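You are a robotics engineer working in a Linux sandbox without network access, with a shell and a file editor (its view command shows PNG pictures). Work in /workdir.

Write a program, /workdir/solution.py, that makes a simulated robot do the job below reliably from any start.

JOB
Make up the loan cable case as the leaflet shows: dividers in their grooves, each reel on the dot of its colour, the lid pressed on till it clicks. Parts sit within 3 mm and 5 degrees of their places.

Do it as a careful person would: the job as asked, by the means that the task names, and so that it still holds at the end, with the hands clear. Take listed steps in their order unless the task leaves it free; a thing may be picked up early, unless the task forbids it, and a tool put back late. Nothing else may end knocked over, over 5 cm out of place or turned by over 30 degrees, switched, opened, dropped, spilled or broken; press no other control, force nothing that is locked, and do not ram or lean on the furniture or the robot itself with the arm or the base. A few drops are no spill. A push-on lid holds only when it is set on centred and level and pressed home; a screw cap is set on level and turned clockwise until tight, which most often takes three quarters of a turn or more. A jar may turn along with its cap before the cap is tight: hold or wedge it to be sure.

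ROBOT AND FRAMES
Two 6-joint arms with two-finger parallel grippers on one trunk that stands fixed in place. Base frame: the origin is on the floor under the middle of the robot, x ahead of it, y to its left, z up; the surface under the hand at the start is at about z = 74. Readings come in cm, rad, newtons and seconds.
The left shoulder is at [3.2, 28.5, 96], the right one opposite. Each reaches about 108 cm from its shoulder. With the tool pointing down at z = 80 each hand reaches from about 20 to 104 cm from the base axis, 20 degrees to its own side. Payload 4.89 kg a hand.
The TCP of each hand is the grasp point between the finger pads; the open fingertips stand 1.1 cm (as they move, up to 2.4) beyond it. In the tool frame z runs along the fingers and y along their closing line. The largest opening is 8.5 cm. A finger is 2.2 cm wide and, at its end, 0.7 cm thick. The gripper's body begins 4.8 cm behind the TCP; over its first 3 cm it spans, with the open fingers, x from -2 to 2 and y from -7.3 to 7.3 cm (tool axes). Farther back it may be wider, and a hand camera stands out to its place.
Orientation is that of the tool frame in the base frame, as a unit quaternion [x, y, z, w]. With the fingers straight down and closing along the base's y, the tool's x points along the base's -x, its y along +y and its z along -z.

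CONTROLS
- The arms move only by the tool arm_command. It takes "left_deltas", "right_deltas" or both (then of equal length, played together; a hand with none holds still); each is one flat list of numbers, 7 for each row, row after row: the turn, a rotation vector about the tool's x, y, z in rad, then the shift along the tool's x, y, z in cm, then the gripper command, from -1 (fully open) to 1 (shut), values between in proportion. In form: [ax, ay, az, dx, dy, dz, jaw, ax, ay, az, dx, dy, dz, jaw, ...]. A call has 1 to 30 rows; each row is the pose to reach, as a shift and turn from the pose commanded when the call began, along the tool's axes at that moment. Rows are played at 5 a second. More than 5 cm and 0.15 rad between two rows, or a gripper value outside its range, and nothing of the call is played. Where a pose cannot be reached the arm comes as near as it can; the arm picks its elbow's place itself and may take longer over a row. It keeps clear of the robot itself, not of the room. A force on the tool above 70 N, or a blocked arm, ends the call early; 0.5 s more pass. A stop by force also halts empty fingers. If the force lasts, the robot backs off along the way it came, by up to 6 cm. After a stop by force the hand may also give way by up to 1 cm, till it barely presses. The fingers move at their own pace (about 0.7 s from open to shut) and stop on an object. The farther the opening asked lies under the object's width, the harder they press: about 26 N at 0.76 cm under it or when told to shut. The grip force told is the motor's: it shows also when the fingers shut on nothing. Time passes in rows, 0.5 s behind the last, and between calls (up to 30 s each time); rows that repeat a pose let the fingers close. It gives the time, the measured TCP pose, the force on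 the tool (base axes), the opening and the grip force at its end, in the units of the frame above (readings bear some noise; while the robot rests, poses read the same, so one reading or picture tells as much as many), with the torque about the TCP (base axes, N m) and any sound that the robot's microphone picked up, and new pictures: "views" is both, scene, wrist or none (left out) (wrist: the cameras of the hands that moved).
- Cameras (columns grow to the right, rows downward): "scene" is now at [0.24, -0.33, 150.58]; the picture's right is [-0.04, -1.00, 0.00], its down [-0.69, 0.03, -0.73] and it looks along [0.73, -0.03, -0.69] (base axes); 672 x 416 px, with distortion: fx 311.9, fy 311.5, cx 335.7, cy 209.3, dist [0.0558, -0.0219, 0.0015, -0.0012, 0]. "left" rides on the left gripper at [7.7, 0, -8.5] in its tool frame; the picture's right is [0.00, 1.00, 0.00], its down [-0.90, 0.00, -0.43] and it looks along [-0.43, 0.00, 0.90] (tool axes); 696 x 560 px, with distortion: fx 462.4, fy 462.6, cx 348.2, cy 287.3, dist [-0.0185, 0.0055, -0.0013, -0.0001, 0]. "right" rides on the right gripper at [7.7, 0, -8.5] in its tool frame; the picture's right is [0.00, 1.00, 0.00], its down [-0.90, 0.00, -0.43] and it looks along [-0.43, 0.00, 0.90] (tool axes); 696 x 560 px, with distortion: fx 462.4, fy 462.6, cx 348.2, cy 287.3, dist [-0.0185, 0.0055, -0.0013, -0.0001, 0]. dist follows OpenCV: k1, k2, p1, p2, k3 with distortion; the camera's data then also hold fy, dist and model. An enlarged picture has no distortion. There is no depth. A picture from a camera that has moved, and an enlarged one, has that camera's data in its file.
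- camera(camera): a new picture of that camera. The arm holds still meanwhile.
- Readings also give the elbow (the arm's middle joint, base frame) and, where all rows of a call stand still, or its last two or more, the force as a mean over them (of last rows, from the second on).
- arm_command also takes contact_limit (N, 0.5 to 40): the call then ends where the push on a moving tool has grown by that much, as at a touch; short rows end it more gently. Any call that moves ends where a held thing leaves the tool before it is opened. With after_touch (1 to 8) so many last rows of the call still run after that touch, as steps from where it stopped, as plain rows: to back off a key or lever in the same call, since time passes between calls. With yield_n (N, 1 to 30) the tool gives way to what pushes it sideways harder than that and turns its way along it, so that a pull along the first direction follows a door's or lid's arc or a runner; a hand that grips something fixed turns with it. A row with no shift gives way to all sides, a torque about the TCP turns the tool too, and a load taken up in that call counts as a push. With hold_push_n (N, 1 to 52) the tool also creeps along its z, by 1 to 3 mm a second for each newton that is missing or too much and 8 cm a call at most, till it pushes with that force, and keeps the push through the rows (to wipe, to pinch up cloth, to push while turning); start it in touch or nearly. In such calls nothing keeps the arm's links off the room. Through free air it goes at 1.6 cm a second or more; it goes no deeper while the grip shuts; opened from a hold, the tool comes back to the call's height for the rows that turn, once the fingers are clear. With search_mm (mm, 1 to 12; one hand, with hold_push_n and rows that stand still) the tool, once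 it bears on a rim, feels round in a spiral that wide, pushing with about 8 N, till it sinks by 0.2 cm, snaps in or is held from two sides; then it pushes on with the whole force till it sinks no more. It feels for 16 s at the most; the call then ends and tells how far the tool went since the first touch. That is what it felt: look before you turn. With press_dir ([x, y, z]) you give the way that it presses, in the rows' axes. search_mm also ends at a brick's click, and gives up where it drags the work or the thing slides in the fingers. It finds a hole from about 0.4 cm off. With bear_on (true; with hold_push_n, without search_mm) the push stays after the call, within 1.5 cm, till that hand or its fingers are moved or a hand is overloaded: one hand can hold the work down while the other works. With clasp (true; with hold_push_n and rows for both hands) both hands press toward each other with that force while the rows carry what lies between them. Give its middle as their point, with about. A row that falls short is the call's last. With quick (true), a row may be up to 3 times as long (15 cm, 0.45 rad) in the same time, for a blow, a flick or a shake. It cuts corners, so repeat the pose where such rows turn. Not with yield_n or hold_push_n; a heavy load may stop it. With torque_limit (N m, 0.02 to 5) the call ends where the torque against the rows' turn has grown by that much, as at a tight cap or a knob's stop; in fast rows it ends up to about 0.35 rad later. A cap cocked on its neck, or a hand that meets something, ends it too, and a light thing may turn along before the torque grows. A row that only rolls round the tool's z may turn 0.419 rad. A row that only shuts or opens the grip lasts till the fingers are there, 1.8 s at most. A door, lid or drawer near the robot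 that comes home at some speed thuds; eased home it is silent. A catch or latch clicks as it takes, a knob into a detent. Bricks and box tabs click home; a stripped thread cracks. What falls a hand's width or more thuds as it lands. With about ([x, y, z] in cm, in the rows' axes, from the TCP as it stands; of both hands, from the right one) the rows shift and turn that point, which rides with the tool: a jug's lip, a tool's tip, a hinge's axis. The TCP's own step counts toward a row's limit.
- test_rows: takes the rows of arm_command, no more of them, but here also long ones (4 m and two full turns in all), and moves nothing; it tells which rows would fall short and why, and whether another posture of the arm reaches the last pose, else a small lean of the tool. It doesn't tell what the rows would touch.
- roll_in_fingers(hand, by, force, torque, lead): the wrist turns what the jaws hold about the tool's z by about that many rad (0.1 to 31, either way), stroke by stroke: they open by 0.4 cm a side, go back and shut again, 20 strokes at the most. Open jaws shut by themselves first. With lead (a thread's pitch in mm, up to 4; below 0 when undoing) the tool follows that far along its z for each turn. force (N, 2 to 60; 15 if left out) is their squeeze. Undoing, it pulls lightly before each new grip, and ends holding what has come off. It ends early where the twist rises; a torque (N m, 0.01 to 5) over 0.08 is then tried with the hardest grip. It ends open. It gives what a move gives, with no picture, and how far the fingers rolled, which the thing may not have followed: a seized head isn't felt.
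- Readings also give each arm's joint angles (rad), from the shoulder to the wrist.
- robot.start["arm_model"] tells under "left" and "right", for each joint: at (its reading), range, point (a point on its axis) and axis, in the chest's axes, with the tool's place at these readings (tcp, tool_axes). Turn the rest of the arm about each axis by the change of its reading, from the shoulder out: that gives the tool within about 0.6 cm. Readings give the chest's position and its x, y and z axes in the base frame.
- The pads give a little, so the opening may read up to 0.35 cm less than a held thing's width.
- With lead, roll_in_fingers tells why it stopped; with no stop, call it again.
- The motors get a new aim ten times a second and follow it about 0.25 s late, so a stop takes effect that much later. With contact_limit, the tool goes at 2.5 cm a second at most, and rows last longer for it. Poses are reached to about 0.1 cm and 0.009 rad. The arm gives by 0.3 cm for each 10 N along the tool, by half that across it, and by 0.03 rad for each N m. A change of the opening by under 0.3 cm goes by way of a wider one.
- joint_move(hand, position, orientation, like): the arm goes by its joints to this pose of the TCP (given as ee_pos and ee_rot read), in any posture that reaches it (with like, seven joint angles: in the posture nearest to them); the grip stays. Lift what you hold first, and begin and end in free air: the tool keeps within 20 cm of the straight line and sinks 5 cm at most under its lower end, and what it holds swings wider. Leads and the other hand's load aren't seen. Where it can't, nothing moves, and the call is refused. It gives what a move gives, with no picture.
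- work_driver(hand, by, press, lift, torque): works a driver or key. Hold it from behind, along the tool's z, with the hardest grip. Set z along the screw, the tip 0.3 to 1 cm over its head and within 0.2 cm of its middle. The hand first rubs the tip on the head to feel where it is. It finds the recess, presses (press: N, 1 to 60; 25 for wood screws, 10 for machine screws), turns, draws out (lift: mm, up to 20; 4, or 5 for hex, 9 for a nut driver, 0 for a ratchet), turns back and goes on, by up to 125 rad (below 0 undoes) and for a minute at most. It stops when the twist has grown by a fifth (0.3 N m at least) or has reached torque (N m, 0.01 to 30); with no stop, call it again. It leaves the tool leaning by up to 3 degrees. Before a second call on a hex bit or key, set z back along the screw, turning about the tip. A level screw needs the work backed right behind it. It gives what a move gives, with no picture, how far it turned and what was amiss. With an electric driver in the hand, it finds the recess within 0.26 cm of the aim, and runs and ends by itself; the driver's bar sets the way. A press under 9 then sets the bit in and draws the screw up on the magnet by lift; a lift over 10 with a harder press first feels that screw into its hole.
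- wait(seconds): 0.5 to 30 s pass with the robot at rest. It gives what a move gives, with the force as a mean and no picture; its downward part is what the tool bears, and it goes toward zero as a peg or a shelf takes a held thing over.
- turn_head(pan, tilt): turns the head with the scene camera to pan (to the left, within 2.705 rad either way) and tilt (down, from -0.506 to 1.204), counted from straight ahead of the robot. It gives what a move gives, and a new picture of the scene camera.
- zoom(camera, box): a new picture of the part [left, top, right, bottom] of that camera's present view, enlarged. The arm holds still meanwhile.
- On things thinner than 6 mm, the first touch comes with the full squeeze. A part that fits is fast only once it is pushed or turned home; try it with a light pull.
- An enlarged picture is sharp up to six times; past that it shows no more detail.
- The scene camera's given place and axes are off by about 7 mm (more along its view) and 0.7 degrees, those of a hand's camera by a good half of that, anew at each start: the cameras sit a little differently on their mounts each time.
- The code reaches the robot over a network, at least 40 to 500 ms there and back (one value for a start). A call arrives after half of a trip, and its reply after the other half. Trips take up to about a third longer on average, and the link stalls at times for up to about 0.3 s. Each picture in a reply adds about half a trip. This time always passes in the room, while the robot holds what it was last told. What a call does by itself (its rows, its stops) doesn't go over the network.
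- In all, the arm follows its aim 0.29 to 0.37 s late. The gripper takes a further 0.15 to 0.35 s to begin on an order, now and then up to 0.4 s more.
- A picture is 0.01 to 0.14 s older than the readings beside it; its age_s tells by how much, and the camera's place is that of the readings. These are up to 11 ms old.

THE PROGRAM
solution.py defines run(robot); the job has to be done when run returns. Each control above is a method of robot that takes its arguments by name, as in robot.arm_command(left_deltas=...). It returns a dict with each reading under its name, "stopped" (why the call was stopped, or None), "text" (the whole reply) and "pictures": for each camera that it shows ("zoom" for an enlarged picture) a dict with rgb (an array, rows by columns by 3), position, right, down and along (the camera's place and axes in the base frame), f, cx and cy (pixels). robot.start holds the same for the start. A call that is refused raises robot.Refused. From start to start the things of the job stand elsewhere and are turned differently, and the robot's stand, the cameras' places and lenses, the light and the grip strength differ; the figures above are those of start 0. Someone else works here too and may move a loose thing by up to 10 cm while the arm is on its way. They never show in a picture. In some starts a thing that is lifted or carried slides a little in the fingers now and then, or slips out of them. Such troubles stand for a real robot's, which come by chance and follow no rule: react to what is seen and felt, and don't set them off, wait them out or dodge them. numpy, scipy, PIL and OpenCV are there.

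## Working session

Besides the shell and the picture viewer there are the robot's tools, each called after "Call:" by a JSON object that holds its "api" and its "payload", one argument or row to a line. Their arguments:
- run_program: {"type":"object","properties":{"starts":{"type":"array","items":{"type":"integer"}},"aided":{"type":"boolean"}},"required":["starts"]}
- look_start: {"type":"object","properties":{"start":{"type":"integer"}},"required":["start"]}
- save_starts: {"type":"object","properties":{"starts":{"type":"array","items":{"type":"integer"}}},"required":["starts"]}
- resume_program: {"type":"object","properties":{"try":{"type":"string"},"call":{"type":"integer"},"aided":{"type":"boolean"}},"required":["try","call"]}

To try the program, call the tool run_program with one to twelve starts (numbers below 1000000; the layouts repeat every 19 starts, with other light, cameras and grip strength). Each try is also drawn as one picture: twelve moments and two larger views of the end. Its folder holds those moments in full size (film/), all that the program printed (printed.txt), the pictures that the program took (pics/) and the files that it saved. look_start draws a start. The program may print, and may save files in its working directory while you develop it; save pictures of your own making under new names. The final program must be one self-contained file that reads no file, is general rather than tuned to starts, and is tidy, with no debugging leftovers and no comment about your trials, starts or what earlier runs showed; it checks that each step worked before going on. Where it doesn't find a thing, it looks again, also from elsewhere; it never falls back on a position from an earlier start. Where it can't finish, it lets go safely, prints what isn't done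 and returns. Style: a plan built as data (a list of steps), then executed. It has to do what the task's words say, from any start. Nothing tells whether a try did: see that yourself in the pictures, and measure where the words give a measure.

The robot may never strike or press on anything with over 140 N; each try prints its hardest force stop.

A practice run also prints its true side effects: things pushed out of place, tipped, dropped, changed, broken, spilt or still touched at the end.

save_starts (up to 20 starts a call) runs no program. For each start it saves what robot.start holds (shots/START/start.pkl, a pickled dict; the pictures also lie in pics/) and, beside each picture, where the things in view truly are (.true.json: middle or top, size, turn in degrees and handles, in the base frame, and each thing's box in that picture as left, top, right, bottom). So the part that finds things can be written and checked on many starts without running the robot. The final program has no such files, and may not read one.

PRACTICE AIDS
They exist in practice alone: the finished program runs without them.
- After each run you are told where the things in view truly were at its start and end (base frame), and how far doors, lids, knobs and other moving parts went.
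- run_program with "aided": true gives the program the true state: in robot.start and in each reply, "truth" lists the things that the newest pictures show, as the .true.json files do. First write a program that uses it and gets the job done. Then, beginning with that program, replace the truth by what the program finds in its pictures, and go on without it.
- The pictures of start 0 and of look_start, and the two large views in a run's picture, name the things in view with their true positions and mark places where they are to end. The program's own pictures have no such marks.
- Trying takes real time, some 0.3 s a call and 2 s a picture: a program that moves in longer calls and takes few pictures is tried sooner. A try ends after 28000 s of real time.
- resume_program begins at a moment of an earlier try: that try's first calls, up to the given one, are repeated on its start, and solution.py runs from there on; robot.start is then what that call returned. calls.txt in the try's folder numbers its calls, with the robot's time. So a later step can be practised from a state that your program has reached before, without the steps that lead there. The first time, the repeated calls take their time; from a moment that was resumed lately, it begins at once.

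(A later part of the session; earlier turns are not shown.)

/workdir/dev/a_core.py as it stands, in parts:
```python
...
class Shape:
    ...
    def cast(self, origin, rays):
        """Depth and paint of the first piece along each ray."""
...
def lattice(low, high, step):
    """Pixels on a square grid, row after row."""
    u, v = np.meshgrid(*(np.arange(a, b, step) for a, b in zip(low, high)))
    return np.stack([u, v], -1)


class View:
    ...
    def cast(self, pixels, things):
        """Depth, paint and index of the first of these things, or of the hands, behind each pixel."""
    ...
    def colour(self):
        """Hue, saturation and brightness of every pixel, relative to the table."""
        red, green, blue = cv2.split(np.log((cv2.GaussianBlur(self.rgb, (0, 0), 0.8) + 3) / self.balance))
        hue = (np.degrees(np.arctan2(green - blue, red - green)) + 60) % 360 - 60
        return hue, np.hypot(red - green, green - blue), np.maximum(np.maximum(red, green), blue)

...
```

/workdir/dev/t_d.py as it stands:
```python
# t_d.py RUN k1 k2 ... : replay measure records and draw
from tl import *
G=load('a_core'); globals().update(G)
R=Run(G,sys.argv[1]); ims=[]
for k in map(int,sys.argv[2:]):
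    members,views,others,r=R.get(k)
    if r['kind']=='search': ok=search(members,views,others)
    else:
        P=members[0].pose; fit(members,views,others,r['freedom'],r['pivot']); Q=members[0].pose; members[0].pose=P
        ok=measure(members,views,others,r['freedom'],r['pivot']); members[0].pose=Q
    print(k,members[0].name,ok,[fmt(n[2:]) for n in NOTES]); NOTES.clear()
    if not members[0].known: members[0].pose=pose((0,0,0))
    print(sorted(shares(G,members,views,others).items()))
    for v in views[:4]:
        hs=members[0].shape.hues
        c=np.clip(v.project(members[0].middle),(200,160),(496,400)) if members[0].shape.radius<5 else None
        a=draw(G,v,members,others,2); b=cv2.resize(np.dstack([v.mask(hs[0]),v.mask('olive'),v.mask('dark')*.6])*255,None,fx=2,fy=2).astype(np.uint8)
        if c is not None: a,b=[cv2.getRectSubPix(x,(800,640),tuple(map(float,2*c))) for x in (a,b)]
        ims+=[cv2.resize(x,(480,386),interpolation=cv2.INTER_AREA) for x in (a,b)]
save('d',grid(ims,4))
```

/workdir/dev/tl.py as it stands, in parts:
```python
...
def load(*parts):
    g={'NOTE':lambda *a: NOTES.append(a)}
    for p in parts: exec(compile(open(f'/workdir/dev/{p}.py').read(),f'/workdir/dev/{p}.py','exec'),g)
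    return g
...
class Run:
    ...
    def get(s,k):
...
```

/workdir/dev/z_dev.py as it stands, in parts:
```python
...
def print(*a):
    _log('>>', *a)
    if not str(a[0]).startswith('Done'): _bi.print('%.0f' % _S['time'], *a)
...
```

```bash
cd /workdir/runs; awk '$1>205 && $1<365' 010_start5/out.txt | cut -c1-190 | grep -v "LOCATE\|settle" | head -90
```

```text
 210.4     play#118 r 21  [ 58.04 -37.93  97.93] yaw 0 [-0.  0.] e [ 0.04  0.07 -0.07] 0.2 w 8.53 F [-0.5, -0.4, -0.3]  
 215.3     play#119 l 16  [67.14 24.33 91.7 ] yaw -60 [-0.  0.] e [-0.06  0.02 -0.  ] 0.3 w 8.53 F [0.5, 0.5, 0.2]  
 220.7     play#122 l 15  [66.65 23.4  91.68] yaw 25 [ 0. -0.] e [-0.06 -0.01 -0.01] 0.1 w 8.53 F [0.1, -0.6, 0.1]  
 222.0   measure#65 stand sup 0.90 n 588 share 0.98 bal 142.4 [72.   24.24 75.  ] err [0.   0.04 0.  ] yaw -0.0 tilt 0.0/0
 222.0   measure#66 second short divider sup 0.96 n 155 share 0.90 bal 20.2 [67.53 23.78 76.5 ] err [ 0.03 -0.02  0.  ] yaw -0.2 tilt 0.7/0
 222.0   pick second short divider left (np.float64(-84.20313496037227), array([-0.01, -0.01, -0.  ])) [2.2  0.   2.15] (0.3, 2.4, np.float64(1.0999999999999979), False)
 227.7     play#125 l 18  [67.6  21.63 83.1 ] yaw -84 [-0. -1.] e [-0.09 -0.01 -0.07] 0.1 w 2.4 F [0.5, -0.3, 0.5]  
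 229.0   measure#67 second short divider sup 1.00 n 132 share 1.00 bal 3.5 [67.52 23.77 76.51] err [ 0.02 -0.03  0.01] yaw -0.1 tilt 0.7/0
 230.6     play#128 l 2  [67.65 21.61 81.18] yaw -84 [-0. -1.] e [-0.04 -0.01  0.  ] 0.1 w 2.4 F [0.8, -0.1, 0.1]  
 233.0     play#129 l 8 {'contact_limit': 3} [67.65 21.61 78.61] yaw -84 [-0. -1.] e [-0.07  0.01 -0.07] 0.1 w 2.4 F [0.0, 0.1, 0.7]  
 235.1     play#130 l 3  [67.66 21.62 78.61] yaw -84 [-0. -1.] e [-0.06  0.02 -0.07] 0.1 w 0.26 F [0.5, -0.3, 0.1]  
 236.8     play#131 l 4  [67.68 21.6  83.19] yaw -84 [-0. -1.] e [-0.04  0.   -0.09] 0.1 w 0.0 F [-0.6, -1.0, 0.1]  
 238.0 >> Trying again: the second short divider slipped out.
 241.4     play#135 l 3  [67.68 21.6  83.19] yaw -84 [-0. -1.] e [-0.04  0.   -0.09] 0.1 w 1.58 F [-0.6, -0.3, -0.3]  
 242.9     play#136 l 3  [67.63 21.61 87.17] yaw -84 [-0. -1.] e [-0.05 -0.02 -0.11] 0.1 w 1.58 F [-0.5, -0.5, 0.7]  
 245.8     play#137 l 6  [67.3  24.03 90.83] yaw -61 [-0.  0.] e [-0.02 -0.02 -0.02] 0.1 w 8.46 F [-1.0, 0.1, 0.7]  
 251.4     play#140 l 16  [67.24 23.61 90.79] yaw 30 [-0.  0.] e [ 0.01 -0.02 -0.06] 0.3 w 8.46 F [-1.3, 0.0, 0.5]  
 252.7   measure#68 second short divider sup 0.62 n 161 share 0.77 bal 20.3 [67.35 23.7  77.71] err [-0.15 -0.3   1.21] yaw -0.9 tilt 172.8/0
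 252.7   measure#69 second short divider sup 0.63 n 159 share 0.76 bal 20.5 [67.34 23.64 77.78] err [-0.16 -0.36  1.28] yaw -0.9 tilt 6.9/0
 252.7   pick second short divider left (np.float64(-84.87055991412103), array([-0.02, -0.12, -0.  ])) [2.2  0.   2.15] (0.3, 2.4, np.float64(1.0999999999999979), False)
 258.8     play#143 l 20  [67.32 22.22 84.67] yaw -85 [-1. -7.] e [-0.02 -0.03  0.03] 0.2 w 2.4 F [-0.4, -0.4, 0.3]  
 260.1   measure#70 second short divider sup 0.85 n 112 share 0.87 bal 3.7 [67.51 23.65 77.78] err [ 0.01 -0.35  1.28] yaw -0.2 tilt 6.9/0
 261.6     play#146 l 2  [67.55 22.03 82.62] yaw -84 [-1. -7.] e [-0.05  0.   -0.04] 0.2 w 2.4 F [-1.4, 0.5, 0.7]  
 264.1     play#147 l 8 {'contact_limit': 3} [67.67 21.71 80.19] yaw -84 [-1. -7.] e [-0.   -0.02  0.02] 0.2 w 2.4 F [0.4, -0.2, -0.2]  
 266.0     play#148 l 3  [67.67 21.7  80.18] yaw -84 [-1. -7.] e [-0.   -0.03  0.01] 0.2 w 0.26 F [-0.1, -0.3, -0.7]  
 267.6     play#149 l 4  [67.61 21.73 84.76] yaw -84 [-1. -7.] e [-0.06 -0.   -0.01] 0.2 w 0.26 F [0.1, 0.1, 0.8]  
 268.9   measure#71 second short divider sup 0.87 n 68 share 0.51 bal 3.4 [67.45 23.64 82.35] err [ 0.05 -0.36  1.25] yaw -1.1 tilt 7.1/1
 274.1     play#152 l 20  [84.31  3.37 82.3 ] yaw 26 [ 0. -0.] e [-0.09 -0.01 -0.05] 0.2 w 0.26 F [0.4, -0.4, 1.4]  
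 279.4     play#153 r 22  [85.99 -9.89 96.4 ] yaw 106 [ -0. -28.] e [-0.    0.14 -0.09] 0.0 w 8.53 F [0.2, 0.1, -1.2]  
 280.7   measure#72 second short divider sup 0.73 n 136 share 0.89 bal 27.7 [81.91  2.19 79.11] err [ 0.01 -0.01  0.21] yaw -0.2 tilt 3.4/7
 280.7   measure#73 case sup 0.84 n 1034 share 0.88 bal 130.5 [83.91 -0.57 75.8 ] err [ 0.01 -0.07 -0.  ] yaw -0.3 tilt 0.0/0
 284.1     play#157 l 9  [84.62  3.46 82.63] yaw 26 [-0. -3.] e [-0.03 -0.06 -0.06] 0.4 w 0.26 F [1.0, -0.5, -0.2]  
 286.7     play#158 l 9  [84.61  3.65 82.75] yaw 26 [ 0. -4.] e [-0.07  0.08  0.01] 0.3 w 0.22 F [0.8, -0.2, 0.6]  
 289.4     play#159 l 9  [84.64  3.45 82.66] yaw 26 [-0. -4.] e [-0.08 -0.   -0.02] 0.2 w 0.25 F [-0.7, 0.4, 0.7]  
 290.9     play#160 l 3 {'contact_limit': 5} [84.64  3.47 81.62] yaw 26 [-0. -4.] e [-0.08  0.02 -0.03] 0.2 w 0.25 F [-0.2, -0.3, -0.4]  
 292.2   measure#74 second short divider sup 0.97 n 169 share 0.92 bal 27.5 [82.43  2.38 78.12] err [-0.07 -0.02  0.02] yaw -0.2 tilt 2.3/3
 292.2   measure#75 case sup 0.76 n 864 share 0.91 bal 126.7 [83.89 -0.55 75.8 ] err [-0.01 -0.05 -0.  ] yaw -0.4 tilt 0.0/0
 292.2   STAGE second short divider 2.6 [ 0.01 -0.05 -0.18] [0.2  2.26 0.12]
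 292.2 >> The second short divider caught on its way in; lifting it again.
 294.2     play#164 l 2  [84.67  3.46 83.79] yaw 26 [-0. -4.] e [-0.05  0.01 -0.04] 0.2 w 0.19 F [-0.4, -0.6, 0.4]  
 295.4   measure#76 second short divider sup 0.97 n 191 share 0.92 bal 28.4 [82.46  2.38 80.3 ] err [-0.04 -0.02 -0.  ] yaw -0.3 tilt 2.2/3
 295.4   measure#77 case sup 0.81 n 997 share 0.90 bal 134.2 [83.91 -0.57 75.8 ] err [ 0.01 -0.07 -0.  ] yaw -0.3 tilt 0.0/0
 298.7     play#168 l 8  [84.44  3.41 82.96] yaw 26 [ 0. -6.] e [-0.06 -0.03  0.  ] 0.4 w 0.22 F [0.1, 1.0, 0.0]  
 300.4     play#169 l 4 {'contact_limit': 5} [84.47  3.46 81.91] yaw 26 [ 0. -6.] e [-0.03  0.02  0.01] 0.4 w 0.22 F [-0.1, 0.0, -0.3]  
 301.6   measure#78 second short divider sup 0.98 n 171 share 0.92 bal 27.6 [82.33  2.43 78.32] err [-0.07  0.03  0.02] yaw -0.6 tilt 0.3/1
 301.6   measure#79 case sup 0.76 n 856 share 0.90 bal 127.9 [83.88 -0.54 75.8 ] err [-0.02  0.06 -0.  ] yaw -0.4 tilt 0.0/0
 301.6   STAGE second short divider 2.6 [-0.06  0.02  0.02] [ 0.15  0.27 -0.21]
 305.1     play#173 l 9 {'contact_limit': 5} [84.46  3.45 79.36] yaw 26 [ 0. -6.] e [-0.04  0.01  0.57] 0.4 w 0.22 F [0.3, 0.7, 0.6] stopped in row 9 (left hand): the force on the tool chang
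 306.3   measure#80 second short divider sup 0.94 n 113 share 0.91 bal 24.5 [82.33  2.4  75.72] err [-0.07  0.    0.02] yaw -0.5 tilt 1.7/1
 306.3   measure#81 case sup 0.84 n 901 share 0.91 bal 125.9 [83.9  -0.54 75.8 ] err [ 0.    0.06 -0.  ] yaw -0.0 tilt 0.0/0
 306.3   STAGE second short divider 0 [-0.07  0.01  0.02] [ 0.19 -1.71 -0.49]
 308.2     play#177 l 1  [84.47  3.44 79.36] yaw 26 [ 0. -6.] e [-0.03  0.    0.09] 0.4 w 0.22 F [0.0, 0.1, 1.4]  
 310.1     play#178 l 3  [84.47  3.43 79.25] yaw 26 [ 0. -6.] e [-0.03 -0.01 -0.02] 0.3 w 1.58 F [-0.7, -0.7, 0.3]  
 311.5     play#179 l 3  [84.04  3.27 83.22] yaw 26 [ 0. -6.] e [-0.07  0.01 -0.03] 0.3 w 1.58 F [0.7, 0.4, -0.4]  
 312.8   measure#82 case sup 0.78 n 1136 share 0.90 bal 162.5 [83.87 -0.54 75.8 ] err [-0.03  0.06 -0.  ] yaw -0.4 tilt 0.0/0
 312.8   measure#83 second short divider sup 0.88 n 148 share 0.93 bal 27.1 [82.36  2.48 75.65] err [-0.04  0.08 -0.05] yaw -0.5 tilt 2.2/1
 312.8 >> Done: put the second short divider into its grooves.
 318.0     play#183 l 14  [57.89 37.98 97.9 ] yaw -0 [0. 0.] e [-0.11 -0.02 -0.1 ] 0.1 w 8.49 F [-0.1, 0.0, 0.7]  
 321.5     play#184 r 13  [ 68.78 -19.19  87.16] yaw 61 [-0. -0.] e [-0.03  0.21 -0.  ] 0.2 w 8.53 F [-0.5, -0.1, -0.3]  
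 327.0     play#187 r 15  [ 69.34 -19.87  87.03] yaw -20 [-0.  2.] e [-0.06  0.17 -0.11] 0.4 w 8.53 F [0.2, -0.2, 0.9]  
 328.2   measure#84 white reel sup 1.00 n 420 share 0.88 bal 29.7 [ 68.68 -19.66  75.5 ] err [-0.02 -0.06  0.1 ] yaw -0.2 tilt 2.6/0
 328.2   measure#85 white reel sup 0.74 n 311 share 0.75 bal 29.8 [ 68.67 -19.64  75.47] err [-0.03 -0.04  0.07] yaw 145.4 tilt 4.8/0
 328.2   measure#86 white reel sup 0.98 n 407 share 0.89 bal 29.4 [ 68.71 -19.66  75.45] err [ 0.01 -0.06  0.05] yaw 0.4 tilt 0.0/0
 328.2   pick white reel right (np.float64(6.409376544279392), array([0.  , 0.14, 0.  ])) [ 0.05 -0.08  4.36] (1.6, 3.2, 1.0, False)
 331.8     play#190 r 7  [ 69.41 -19.41  82.72] yaw 6 [0. 8.] e [-0.01  0.17 -0.1 ] 0.2 w 3.26 F [0.4, -0.5, 0.5]  
 333.1   measure#87 white reel sup 0.99 n 196 share 0.84 bal 14.2 [ 68.69 -19.68  75.51] err [-0.01 -0.08  0.11] yaw 0.4 tilt 0.3/0
 334.7     play#193 r 2  [ 69.13 -19.41  80.81] yaw 6 [0. 8.] e [ 0.02  0.22 -0.09] 0.2 w 3.26 F [-0.1, 0.5, 0.7]  
 337.1     play#194 r 8 {'contact_limit': 3} [ 68.79 -19.45  78.3 ] yaw 6 [0. 8.] e [ 0.02  0.22 -0.13] 0.2 w 3.26 F [0.8, 0.4, -0.6]  
 339.2     play#195 r 3  [ 68.79 -19.46  78.32] yaw 6 [0. 8.] e [ 0.02  0.21 -0.11] 0.2 w 1.55 F [0.0, -0.1, 0.6]  
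 340.9     play#196 r 4  [ 68.71 -19.54  82.92] yaw 6 [0. 8.] e [-0.06  0.13 -0.11] 0.2 w 1.55 F [0.8, -0.4, 0.7]  
 342.2   measure#88 white reel sup 0.91 n 120 share 0.76 bal 10.2 [ 68.62 -19.59  80.03] err [ 0.02 -0.09  0.03] yaw 0.2 tilt 0.3/0
 347.6     play#199 r 21  [89.77 -5.01 83.18] yaw -123 [0. 8.] e [-0.02  0.11 -0.06] 0.3 w 1.55 F [-0.8, 0.3, -0.1]  
 350.8     play#200 l 12  [ 76.33   5.66 100.95] yaw -38 [  0. -27.] e [-0.08 -0.08  0.02] 0.1 w 8.49 F [-0.4, -0.5, 0.2]  
 352.1   measure#89 white reel sup 0.93 n 246 share 0.52 bal 21.0 [89.81 -4.88 80.33] err [-0.09  0.02  0.03] yaw 0.2 tilt 2.1/0
 352.1   measure#90 case sup 0.75 n 927 share 0.78 bal 143.6 [83.8  -0.61 75.8 ] err [-0.1  -0.01 -0.  ] yaw 0.1 tilt 0.0/0
 355.4     play#204 r 8  [89.71 -5.08 82.26] yaw -123 [-0. 10.] e [ 0.    0.15 -0.07] 0.3 w 1.55 F [-0.2, -0.3, -0.1]  
 358.1     play#205 r 9  [89.74 -5.21 82.3 ] yaw -123 [ 0. 10.] e [ 0.03  0.15 -0.1 ] 0.2 w 1.55 F [0.3, -0.6, -0.4]  
 361.5     play#206 r 12 {'contact_limit': 5} [89.8  -5.22 78.71] yaw -123 [-0. 10.] e [0.09 0.14 0.43] 0.2 w 1.55 F [-0.3, -0.3, 1.0] stopped in row 12 (right hand): the force on the tool c
 362.8   measure#91 white reel sup 0.86 n 169 share 0.21 bal 16.2 [89.89 -5.02 75.98] err [-0.01 -0.02  0.08] yaw 0.1 tilt 1.3/0
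 362.8   measure#92 white reel sup 0.39 n 67 share 0.22 bal 15.4 [90.28 -4.45 75.98] err [0.38 0.55 0.08] yaw 0.2 tilt 2.1/0
 362.8   measure#93 white reel sup 0.48 n 91 share 0.19 bal 15.0 [89.62 -5.37 75.62] err [-0.28 -0.37 -0.28] yaw 0.3 tilt 3.8/0
 362.8   measure#94 white reel sup 0.84 n 162 share 0.23 bal 16.3 [89.9  -5.   75.81] err [ 0.    0.   -0.09] yaw 0.5 tilt 7.8/0
 362.8   measure#95 white reel sup 0.47 n 75 share 0.22 bal 15.1 [90.36 -4.29 76.07] err [0.46 0.71 0.17] yaw 0.3 tilt 2.5/0
 362.8   measure#96 white reel sup 0.87 n 171 share 0.22 bal 16.2 [89.89 -5.02 75.98] err [-0.01 -0.02  0.08] yaw 0.2 tilt 1.0/0
 362.8   measure#97 white reel sup 0.86 n 168 share 0.21 bal 16.3 [89.89 -5.02 75.97] err [-0.01 -0.02  0.07] yaw 0.1 tilt 1.5/0
 362.8   measure#98 white reel sup 0.85 n 163 share 0.23 bal 16.0 [89.88 -5.03 75.84] err [-0.02 -0.03 -0.06] yaw 0.3 tilt 4.1/0
 362.8   measure#99 white reel sup 0.46 n 85 share 0.17 bal 13.9 [89.54 -5.63 75.85] err [-0.36 -0.63 -0.05] yaw 0.5 tilt 6.4/0
 362.8   measure#100 white reel sup 0.79 n 154 share 0.24 bal 16.2 [89.91 -4.98 75.81] err [ 0.01  0.02 -0.09] yaw 0.4 tilt 7.8/0
 362.8   measure#101 white reel sup 0.40 n 63 share 0.21 bal 14.7 [90.37 -4.29 75.75] err [ 0.47  0.71 -0.15] yaw 0.4 tilt 6.4/0
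 362.8   measure#102 white reel sup 0.84 n 161 share 0.23 bal 16.3 [89.9  -5.   75.81] err [-0.    0.   -0.09] yaw 0.5 tilt 8.0/0
```

```bash
cd /workdir/runs; awk '$1>205 && $1<400' 010_start9/out.txt | cut -c1-190 | grep -v "LOCATE\|settle" | grep -v "play.*w 8.[45]" | head -80
```

```text
 217.1   measure#63 stand sup 0.69 n 466 share 0.93 bal 141.8 [74.69 25.1  75.  ] err [0.09 0.   0.  ] yaw 1.3 tilt 0.0/0
 217.1   measure#64 second short divider sup 0.89 n 144 share 0.76 bal 14.5 [70.55 26.78 75.83] err [ 0.15 -0.12 -0.67] yaw 0.4 tilt 4.4/6
 217.1   pick second short divider left (np.float64(68.36624200784271), array([ 0.08, -0.01,  0.  ])) [-2.2  -0.    2.15] (0.3, 2.4, np.float64(1.1000000000000014), False)
 220.9     play#126 l 8  [70.96 29.01 82.46] yaw 68 [ 4. -0.] e [ 0.09  0.03 -0.01] 0.0 w 2.37 F [-0.1, -0.3, -0.2]  
 222.2   measure#65 second short divider sup 0.99 n 129 share 1.00 bal 3.9 [70.53 26.82 75.83] err [ 0.13 -0.08 -0.67] yaw 0.4 tilt 4.4/6
 223.6     play#129 l 2  [71.02 28.99 80.47] yaw 68 [ 4. -0.] e [ 0.02  0.01 -0.01] 0.0 w 2.37 F [0.4, 0.4, 1.1]  
 226.0     play#130 l 8 {'contact_limit': 3} [71.21 28.87 77.94] yaw 68 [ 4. -0.] e [ 0.03 -0.05 -0.04] 0.0 w 2.37 F [-0.1, -0.1, -0.1]  
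 228.0     play#131 l 3  [71.21 28.87 77.94] yaw 68 [ 4. -0.] e [ 0.03 -0.05 -0.04] 0.0 w 1.79 F [-0.4, -0.6, 1.0]  
 229.6     play#132 l 3  [71.21 28.87 77.94] yaw 68 [ 4. -0.] e [ 0.03 -0.05 -0.04] 0.0 w 2.43 F [0.9, -0.6, -0.3]  
 231.0     play#133 l 3  [70.89 29.02 81.9 ] yaw 68 [ 4. -0.] e [-0.    0.01 -0.07] 0.0 w 2.43 F [-0.1, 0.1, 0.0]  
 231.0 >> Trying again: the fingers missed the second short divider.
 244.9   measure#66 stand sup 0.80 n 610 share 0.94 bal 138.6 [74.74 25.15 75.  ] err [0.04 0.05 0.  ] yaw 1.0 tilt 0.0/0
 244.9   measure#67 second short divider sup 0.96 n 204 share 0.81 bal 9.6 [70.59 26.82 75.69] err [ 0.19 -0.08 -0.81] yaw 1.1 tilt 12.7/14
 244.9   pick second short divider left (np.float64(69.11845541858195), array([-0.13, -0.01,  0.  ])) [-4.4  -0.    2.15] (0.3, 2.4, np.float64(7.200000000000001), False)
 249.2     play#141 l 8  [73.01 30.53 82.34] yaw 69 [-7. -0.] e [0. 0. 0.] 0.3 w 2.36 F [-0.5, 0.8, -0.4]  
 250.4   measure#68 second short divider sup 0.79 n 40 share 0.86 bal 11.3 [70.42 26.89 75.73] err [ 0.02 -0.01 -0.77] yaw 1.0 tilt 12.9/14
 251.9     play#144 l 2  [72.6  30.76 80.38] yaw 69 [-7. -1.] e [ 0.01  0.05 -0.01] 0.3 w 2.36 F [-0.5, 0.1, -0.7]  
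 254.3     play#145 l 8 {'contact_limit': 3} [72.32 30.91 77.83] yaw 69 [-7. -1.] e [ 0.01  0.06 -0.08] 0.3 w 2.36 F [-0.9, -0.9, -0.3]  
 256.3     play#146 l 3  [72.33 30.9  77.84] yaw 69 [-7. -1.] e [ 0.02  0.05 -0.07] 0.3 w 1.82 F [-0.4, -1.1, 0.8]  
 257.9     play#147 l 3  [72.33 30.9  77.84] yaw 69 [-7. -1.] e [ 0.02  0.05 -0.07] 0.3 w 2.45 F [-0.4, 0.0, 0.3]  
 259.4     play#148 l 3  [72.78 30.69 81.82] yaw 69 [-7. -1.] e [ 0.02  0.06 -0.06] 0.3 w 2.45 F [0.0, -0.5, -0.3]  
 259.4 >> Trying again: the fingers missed the second short divider.
 273.8   measure#69 stand sup 0.69 n 549 share 0.96 bal 134.8 [74.86 25.15 75.  ] err [ 0.16 -0.05 -0.  ] yaw 1.0 tilt 0.0/0
 273.8   measure#70 second short divider sup 0.93 n 204 share 0.85 bal 8.7 [70.55 26.81 75.67] err [ 0.25 -0.09 -0.83] yaw 1.1 tilt 14.2/14
 273.8   pick second short divider left (np.float64(69.99535410460398), array([ 0.25, -0.02,  0.  ])) [-2.2 -0.   2.8] (0.3, 1.6, np.float64(4.100000000000001), False)
 277.9     play#156 l 9  [69.57 29.35 82.81] yaw 70 [14. -1.] e [-0.02 -0.02  0.03] 0.3 w 1.59 F [-0.1, -1.3, -0.2]  
 279.1   measure#71 second short divider sup 0.99 n 129 share 1.00 bal 3.6 [70.65 26.77 75.7 ] err [ 0.35 -0.13 -0.8 ] yaw 1.2 tilt 14.1/14
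 280.6     play#159 l 2  [70.08 29.3  80.85] yaw 70 [14. -1.] e [-0.08  0.1  -0.02] 0.2 w 1.59 F [-0.2, -0.5, 1.0]  
 283.2     play#160 l 8 {'contact_limit': 3} [70.81 29.14 78.6 ] yaw 70 [14. -1.] e [0.07 0.11 0.15] 0.2 w 1.59 F [-0.5, 0.4, 0.4] stopped in row 8 (left hand): the force on the tool changed
 284.2     play#161 l 1  [70.69 29.14 78.73] yaw 70 [14. -1.] e [0.01 0.09 0.  ] 0.3 w 1.59 F [0.1, 0.9, 0.1]  
 286.0     play#162 l 3  [70.69 29.14 78.72] yaw 70 [14. -1.] e [ 0.01  0.09 -0.01] 0.3 w 0.27 F [-0.2, -0.6, 0.1]  
 287.6     play#163 l 4  [70.67 29.12 83.33] yaw 70 [14. -1.] e [-0.01  0.07  0.  ] 0.1 w 0.27 F [0.0, -0.2, -0.2]  
 288.9   measure#72 second short divider sup 0.91 n 95 share 0.88 bal 2.8 [70.7  26.8  80.61] err [ 0.3  -0.   -0.49] yaw 0.7 tilt 14.0/14
 292.8     play#166 l 14  [79.09  2.87 83.07] yaw 2 [ 0. -0.] e [-0.07 -0.06  0.08] 0.4 w 0.27 F [-1.0, -0.4, 0.5]  
 298.9   measure#73 second short divider sup 0.96 n 203 share 0.93 bal 24.0 [76.86  2.67 81.07] err [ 0.06 -0.13  0.17] yaw 0.7 tilt 2.3/2
 298.9   measure#74 case sup 0.81 n 1068 share 0.89 bal 131.0 [77.18 -0.6  75.8 ] err [-0.02 -0.1  -0.  ] yaw 0.5 tilt 0.0/0
 302.0     play#171 l 8  [79.16  2.95 81.39] yaw 1 [ 0. -2.] e [-0.03 -0.01 -0.05] 0.4 w 0.27 F [0.0, -0.2, -0.1]  
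 303.4     play#172 l 3 {'contact_limit': 5} [79.15  2.96 80.3 ] yaw 1 [ 0. -2.] e [-0.04 -0.   -0.14] 0.4 w 0.27 F [0.0, 0.5, 0.0]  
 304.7   measure#75 second short divider sup 0.96 n 198 share 0.92 bal 20.5 [76.97  2.74 78.27] err [ 0.07 -0.16  0.27] yaw 0.3 tilt 0.6/1
 304.7   measure#76 case sup 0.73 n 914 share 0.91 bal 121.2 [77.14 -0.63 75.8 ] err [ 0.04 -0.13 -0.  ] yaw 0.8 tilt 0.0/0
 304.7   STAGE second short divider 2.6 [ 0.01 -0.04 -0.03] [ 0.15 -0.54 -0.49]
 307.9     play#176 l 9 {'contact_limit': 5} [79.17  2.97 78.02] yaw 1 [ 0. -2.] e [-0.02  0.01  0.64] 0.4 w 0.27 F [0.9, -0.5, 0.9] stopped in row 9 (left hand): the force on the tool chang
 309.2   measure#77 second short divider sup 0.89 n 143 share 0.92 bal 17.3 [77.    2.73 75.96] err [ 0.1  -0.17  0.26] yaw 1.2 tilt 0.8/0
 309.2   measure#78 case sup 0.78 n 815 share 0.88 bal 119.9 [77.06 -0.52 75.8 ] err [-0.04 -0.12 -0.  ] yaw -0.1 tilt 0.0/0
 309.2   STAGE second short divider 0 [-0.04  0.08  0.26] [ 0.04 -0.84  0.32]
 310.9     play#180 l 1  [79.17  2.96 77.98] yaw 1 [ 0. -1.] e [-0.02 -0.    0.19] 0.7 w 0.27 F [0.5, 0.3, 4.8]  
 313.1     play#181 l 3  [79.17  2.96 77.98] yaw 1 [ 0. -1.] e [-0.02 -0.    0.19] 0.7 w 1.6 F [0.3, -0.5, -0.9]  
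 314.5     play#182 l 3  [79.07  3.1  81.74] yaw 1 [ 0. -2.] e [ 0.03  0.13 -0.05] 0.3 w 1.6 F [-0.8, -1.3, -0.4]  
 315.8   measure#79 case sup 0.77 n 1176 share 0.91 bal 154.7 [77.12 -0.52 75.8 ] err [ 0.02 -0.12 -0.  ] yaw 0.6 tilt 0.0/0
 315.8   measure#80 second short divider sup 0.86 n 150 share 0.93 bal 27.4 [76.93  2.79 75.85] err [ 0.03 -0.11  0.15] yaw 0.4 tilt 2.0/0
 315.8 >> Done: put the second short divider into its grooves.
 330.3   measure#81 white reel sup 0.99 n 416 share 0.89 bal 29.9 [ 69.38 -18.53  75.53] err [-0.02 -0.03  0.13] yaw -0.7 tilt 2.4/0
 330.3   measure#82 white reel sup 0.75 n 320 share 0.78 bal 29.3 [ 69.39 -18.5   75.52] err [-0.01 -0.    0.12] yaw 178.1 tilt 3.1/0
 330.3   measure#83 white reel sup 0.98 n 411 share 0.89 bal 29.3 [ 69.41 -18.53  75.45] err [ 0.01 -0.03  0.05] yaw -0.1 tilt 0.0/0
 330.3   pick white reel right (np.float64(10.854453974469061), array([ 0., -0., -0.])) [-0.    0.    4.23] (1.6, 3.2, 0.0, False)
 333.8     play#193 r 8  [ 69.41 -18.46  82.76] yaw 11 [0. 0.] e [0.   0.07 0.03] 0.5 w 3.16 F [0.4, 0.0, 1.4]  
 335.1   measure#84 white reel sup 0.00 n 0 share 0.00 bal 13.9 [ 69.37 -18.67  75.45] err [2.87 6.53 0.05] yaw -4.2 tilt 0.1/0
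 335.1 >> Trying again: the white reel is no longer where it was.
 347.0   measure#85 white reel sup 0.95 n 369 share 0.83 bal 30.9 [ 66.51 -25.18  75.57] err [0.01 0.02 0.17] yaw -0.2 tilt 1.8/0
 347.0   measure#86 white reel sup 0.73 n 277 share 0.79 bal 30.6 [ 66.51 -25.19  75.56] err [0.01 0.01 0.16] yaw 176.5 tilt 3.8/0
 347.0   measure#87 white reel sup 0.95 n 369 share 0.83 bal 30.9 [ 66.51 -25.18  75.58] err [0.01 0.02 0.18] yaw -0.2 tilt 1.8/0
 347.0   measure#88 white reel sup 0.73 n 281 share 0.79 bal 30.6 [ 66.5  -25.19  75.59] err [0.   0.01 0.19] yaw 175.6 tilt 4.5/0
 347.0   SEARCH#89 white reel True [59, 60]
 347.0   measure#90 white reel sup 0.91 n 353 share 0.82 bal 30.9 [ 66.53 -25.2   75.45] err [ 0.03 -0.    0.05] yaw 0.0 tilt 0.0/0
 358.4   measure#91 white reel sup 0.99 n 417 share 0.87 bal 29.6 [ 66.52 -25.17  75.57] err [0.02 0.03 0.17] yaw -1.2 tilt 2.2/0
 358.4   measure#92 white reel sup 0.78 n 324 share 0.76 bal 29.6 [ 66.52 -25.14  75.53] err [0.02 0.06 0.13] yaw 178.9 tilt 3.5/0
 358.4   measure#93 white reel sup 0.96 n 396 share 0.87 bal 29.4 [ 66.56 -25.16  75.45] err [0.06 0.04 0.05] yaw -0.8 tilt 0.0/0
 358.4   pick white reel right (np.float64(14.240159777439986), array([ 0., -0., -0.])) [-0.    0.    4.23] (1.6, 3.2, 0.0, False)
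 362.2     play#209 r 8  [ 66.56 -25.17  82.88] yaw 14 [0. 0.] e [ 0.   -0.01  0.15] 0.3 w 3.24 F [-0.8, 0.0, -0.3]  
 363.4   measure#94 white reel sup 1.00 n 192 share 0.84 bal 13.9 [ 66.57 -25.17  75.53] err [0.07 0.03 0.13] yaw -0.8 tilt 0.3/0
 364.9     play#212 r 2  [ 66.47 -25.16  80.94] yaw 14 [0. 0.] e [-0.07  0.01  0.13] 0.6 w 3.24 F [-0.7, -0.9, 0.1]  
 367.3     play#213 r 8 {'contact_limit': 3} [ 66.48 -25.16  78.45] yaw 14 [0. 0.] e [-0.07  0.01  0.14] 0.6 w 3.24 F [-0.3, 0.6, -0.2]  
 369.3     play#214 r 3  [ 66.48 -25.16  78.45] yaw 14 [0. 0.] e [-0.07  0.01  0.14] 0.6 w 1.6 F [1.3, -0.2, 0.1]  
 370.9     play#215 r 4  [ 66.58 -25.19  83.02] yaw 14 [0. 0.] e [ 0.03 -0.02  0.11] 0.6 w 1.6 F [0.1, 0.4, -1.5]  
 372.2   measure#95 white reel sup 0.98 n 123 share 0.74 bal 10.2 [ 66.6  -25.17  80.23] err [-0.    0.03  0.23] yaw -0.7 tilt 0.2/0
 375.9     play#218 r 13  [ 73.76 -16.03  83.12] yaw -67 [ 0. -0.] e [0.1  0.05 0.09] 0.4 w 1.6 F [0.5, -0.4, -0.5]  
 379.3     play#219 r 13  [80.76 -6.97 83.12] yaw -147 [ 0. -0.] e [-0.    0.03 -0.02] 0.4 w 1.6 F [-0.4, -0.3, -0.3]  
 384.1   measure#96 white reel sup 0.84 n 213 share 0.54 bal 20.4 [80.72 -7.03 80.26] err [ 0.02 -0.03  0.16] yaw -0.4 tilt 2.7/0
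 384.1   measure#97 case sup 0.79 n 963 share 0.77 bal 139.2 [77.05 -0.41 75.8 ] err [-0.05 -0.01 -0.  ] yaw 0.3 tilt 0.0/0
 387.3     play#224 r 8  [80.57 -6.89 82.27] yaw -147 [0. 2.] e [-0.02  0.06 -0.09] 0.5 w 1.6 F [-0.2, -0.6, -0.2]  
```

```bash
cd /workdir/dev; python t_d.py 010_start5 89 91 | cut -c1-400; python - <<'EOF'
from tl import *
G=load('a_core'); globals().update(G)
R=Run(G,'010_start5')
for k in (86,89,91):
    members,views,others,r=R.get(k); members[0].pose=r['result'][0]
    for vi,view in enumerate(views):
        px=lattice((0,0),view.size,2).reshape(-1,2); depth,paints,index=view.cast(px,members+others)
        for p in ('white','dark'):
            mine=(paints==p)&(index==0)
            if mine.sum()>15: print(k,vi,p,mine.sum(),*[np.percentile(c[px[mine,1],px[mine,0]],(10,30,50,70,90)) for c in view.colour[1:]])
EOF
```

```text
89 white reel 9.425911175141627 ['0.93 246.98 0.52 21.00']
[((0, 'dark'), (0.98, 667)), ((0, 'white'), (0.26, 1004)), ((1, 'dark'), (0.85, 88)), ((1, 'white'), (0.62, 171))]
91 white reel 0 ['0.86 169.54 0.21 16.22']
[((0, 'dark'), (0.97, 638)), ((0, 'white'), (0.07, 994)), ((1, 'dark'), (0.92, 39)), ((1, 'white'), (0.15, 87))]
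86 0 white 1393 [0.02 0.02 0.03 0.03 0.04] [0.29 0.54 0.68 0.77 0.85]
86 0 dark 873 [0.03 0.05 0.06 0.06 0.08] [-0.81 -0.6  -0.5  -0.43 -0.38]
86 1 white 1364 [0.02 0.02 0.03 0.03 0.04] [0.18 0.45 0.61 0.7  0.77]
86 1 dark 839 [0.03 0.04 0.05 0.06 0.07] [-0.97 -0.65 -0.57 -0.51 -0.38]
89 0 white 2269 [0.03 0.05 0.08 0.1  0.12] [-0.56 -0.14  0.07  0.21  0.42]
89 0 dark 1515 [0.02 0.04 0.06 0.11 0.16] [-2.57 -1.98 -1.51 -1.25 -0.67]
89 1 white 391 [0.03 0.04 0.05 0.07 0.1 ] [-0.33  0.17  0.35  0.48  0.67]
89 1 dark 209 [0.02 0.03 0.04 0.06 0.09] [-1.79 -1.31 -0.93 -0.52 -0.15]
91 0 white 2231 [0.03 0.04 0.05 0.06 0.08] [-0.64 -0.38 -0.18  0.02  0.22]
91 0 dark 1445 [0.02 0.03 0.05 0.07 0.11] [-2.1  -1.6  -1.41 -1.22 -0.77]
91 1 white 198 [0.02 0.03 0.04 0.06 0.09] [-0.61 -0.37 -0.16  0.01  0.28]
91 1 dark 92 [0.02 0.03 0.03 0.04 0.06] [-1.5  -1.31 -1.2  -1.07 -0.6 ]
```

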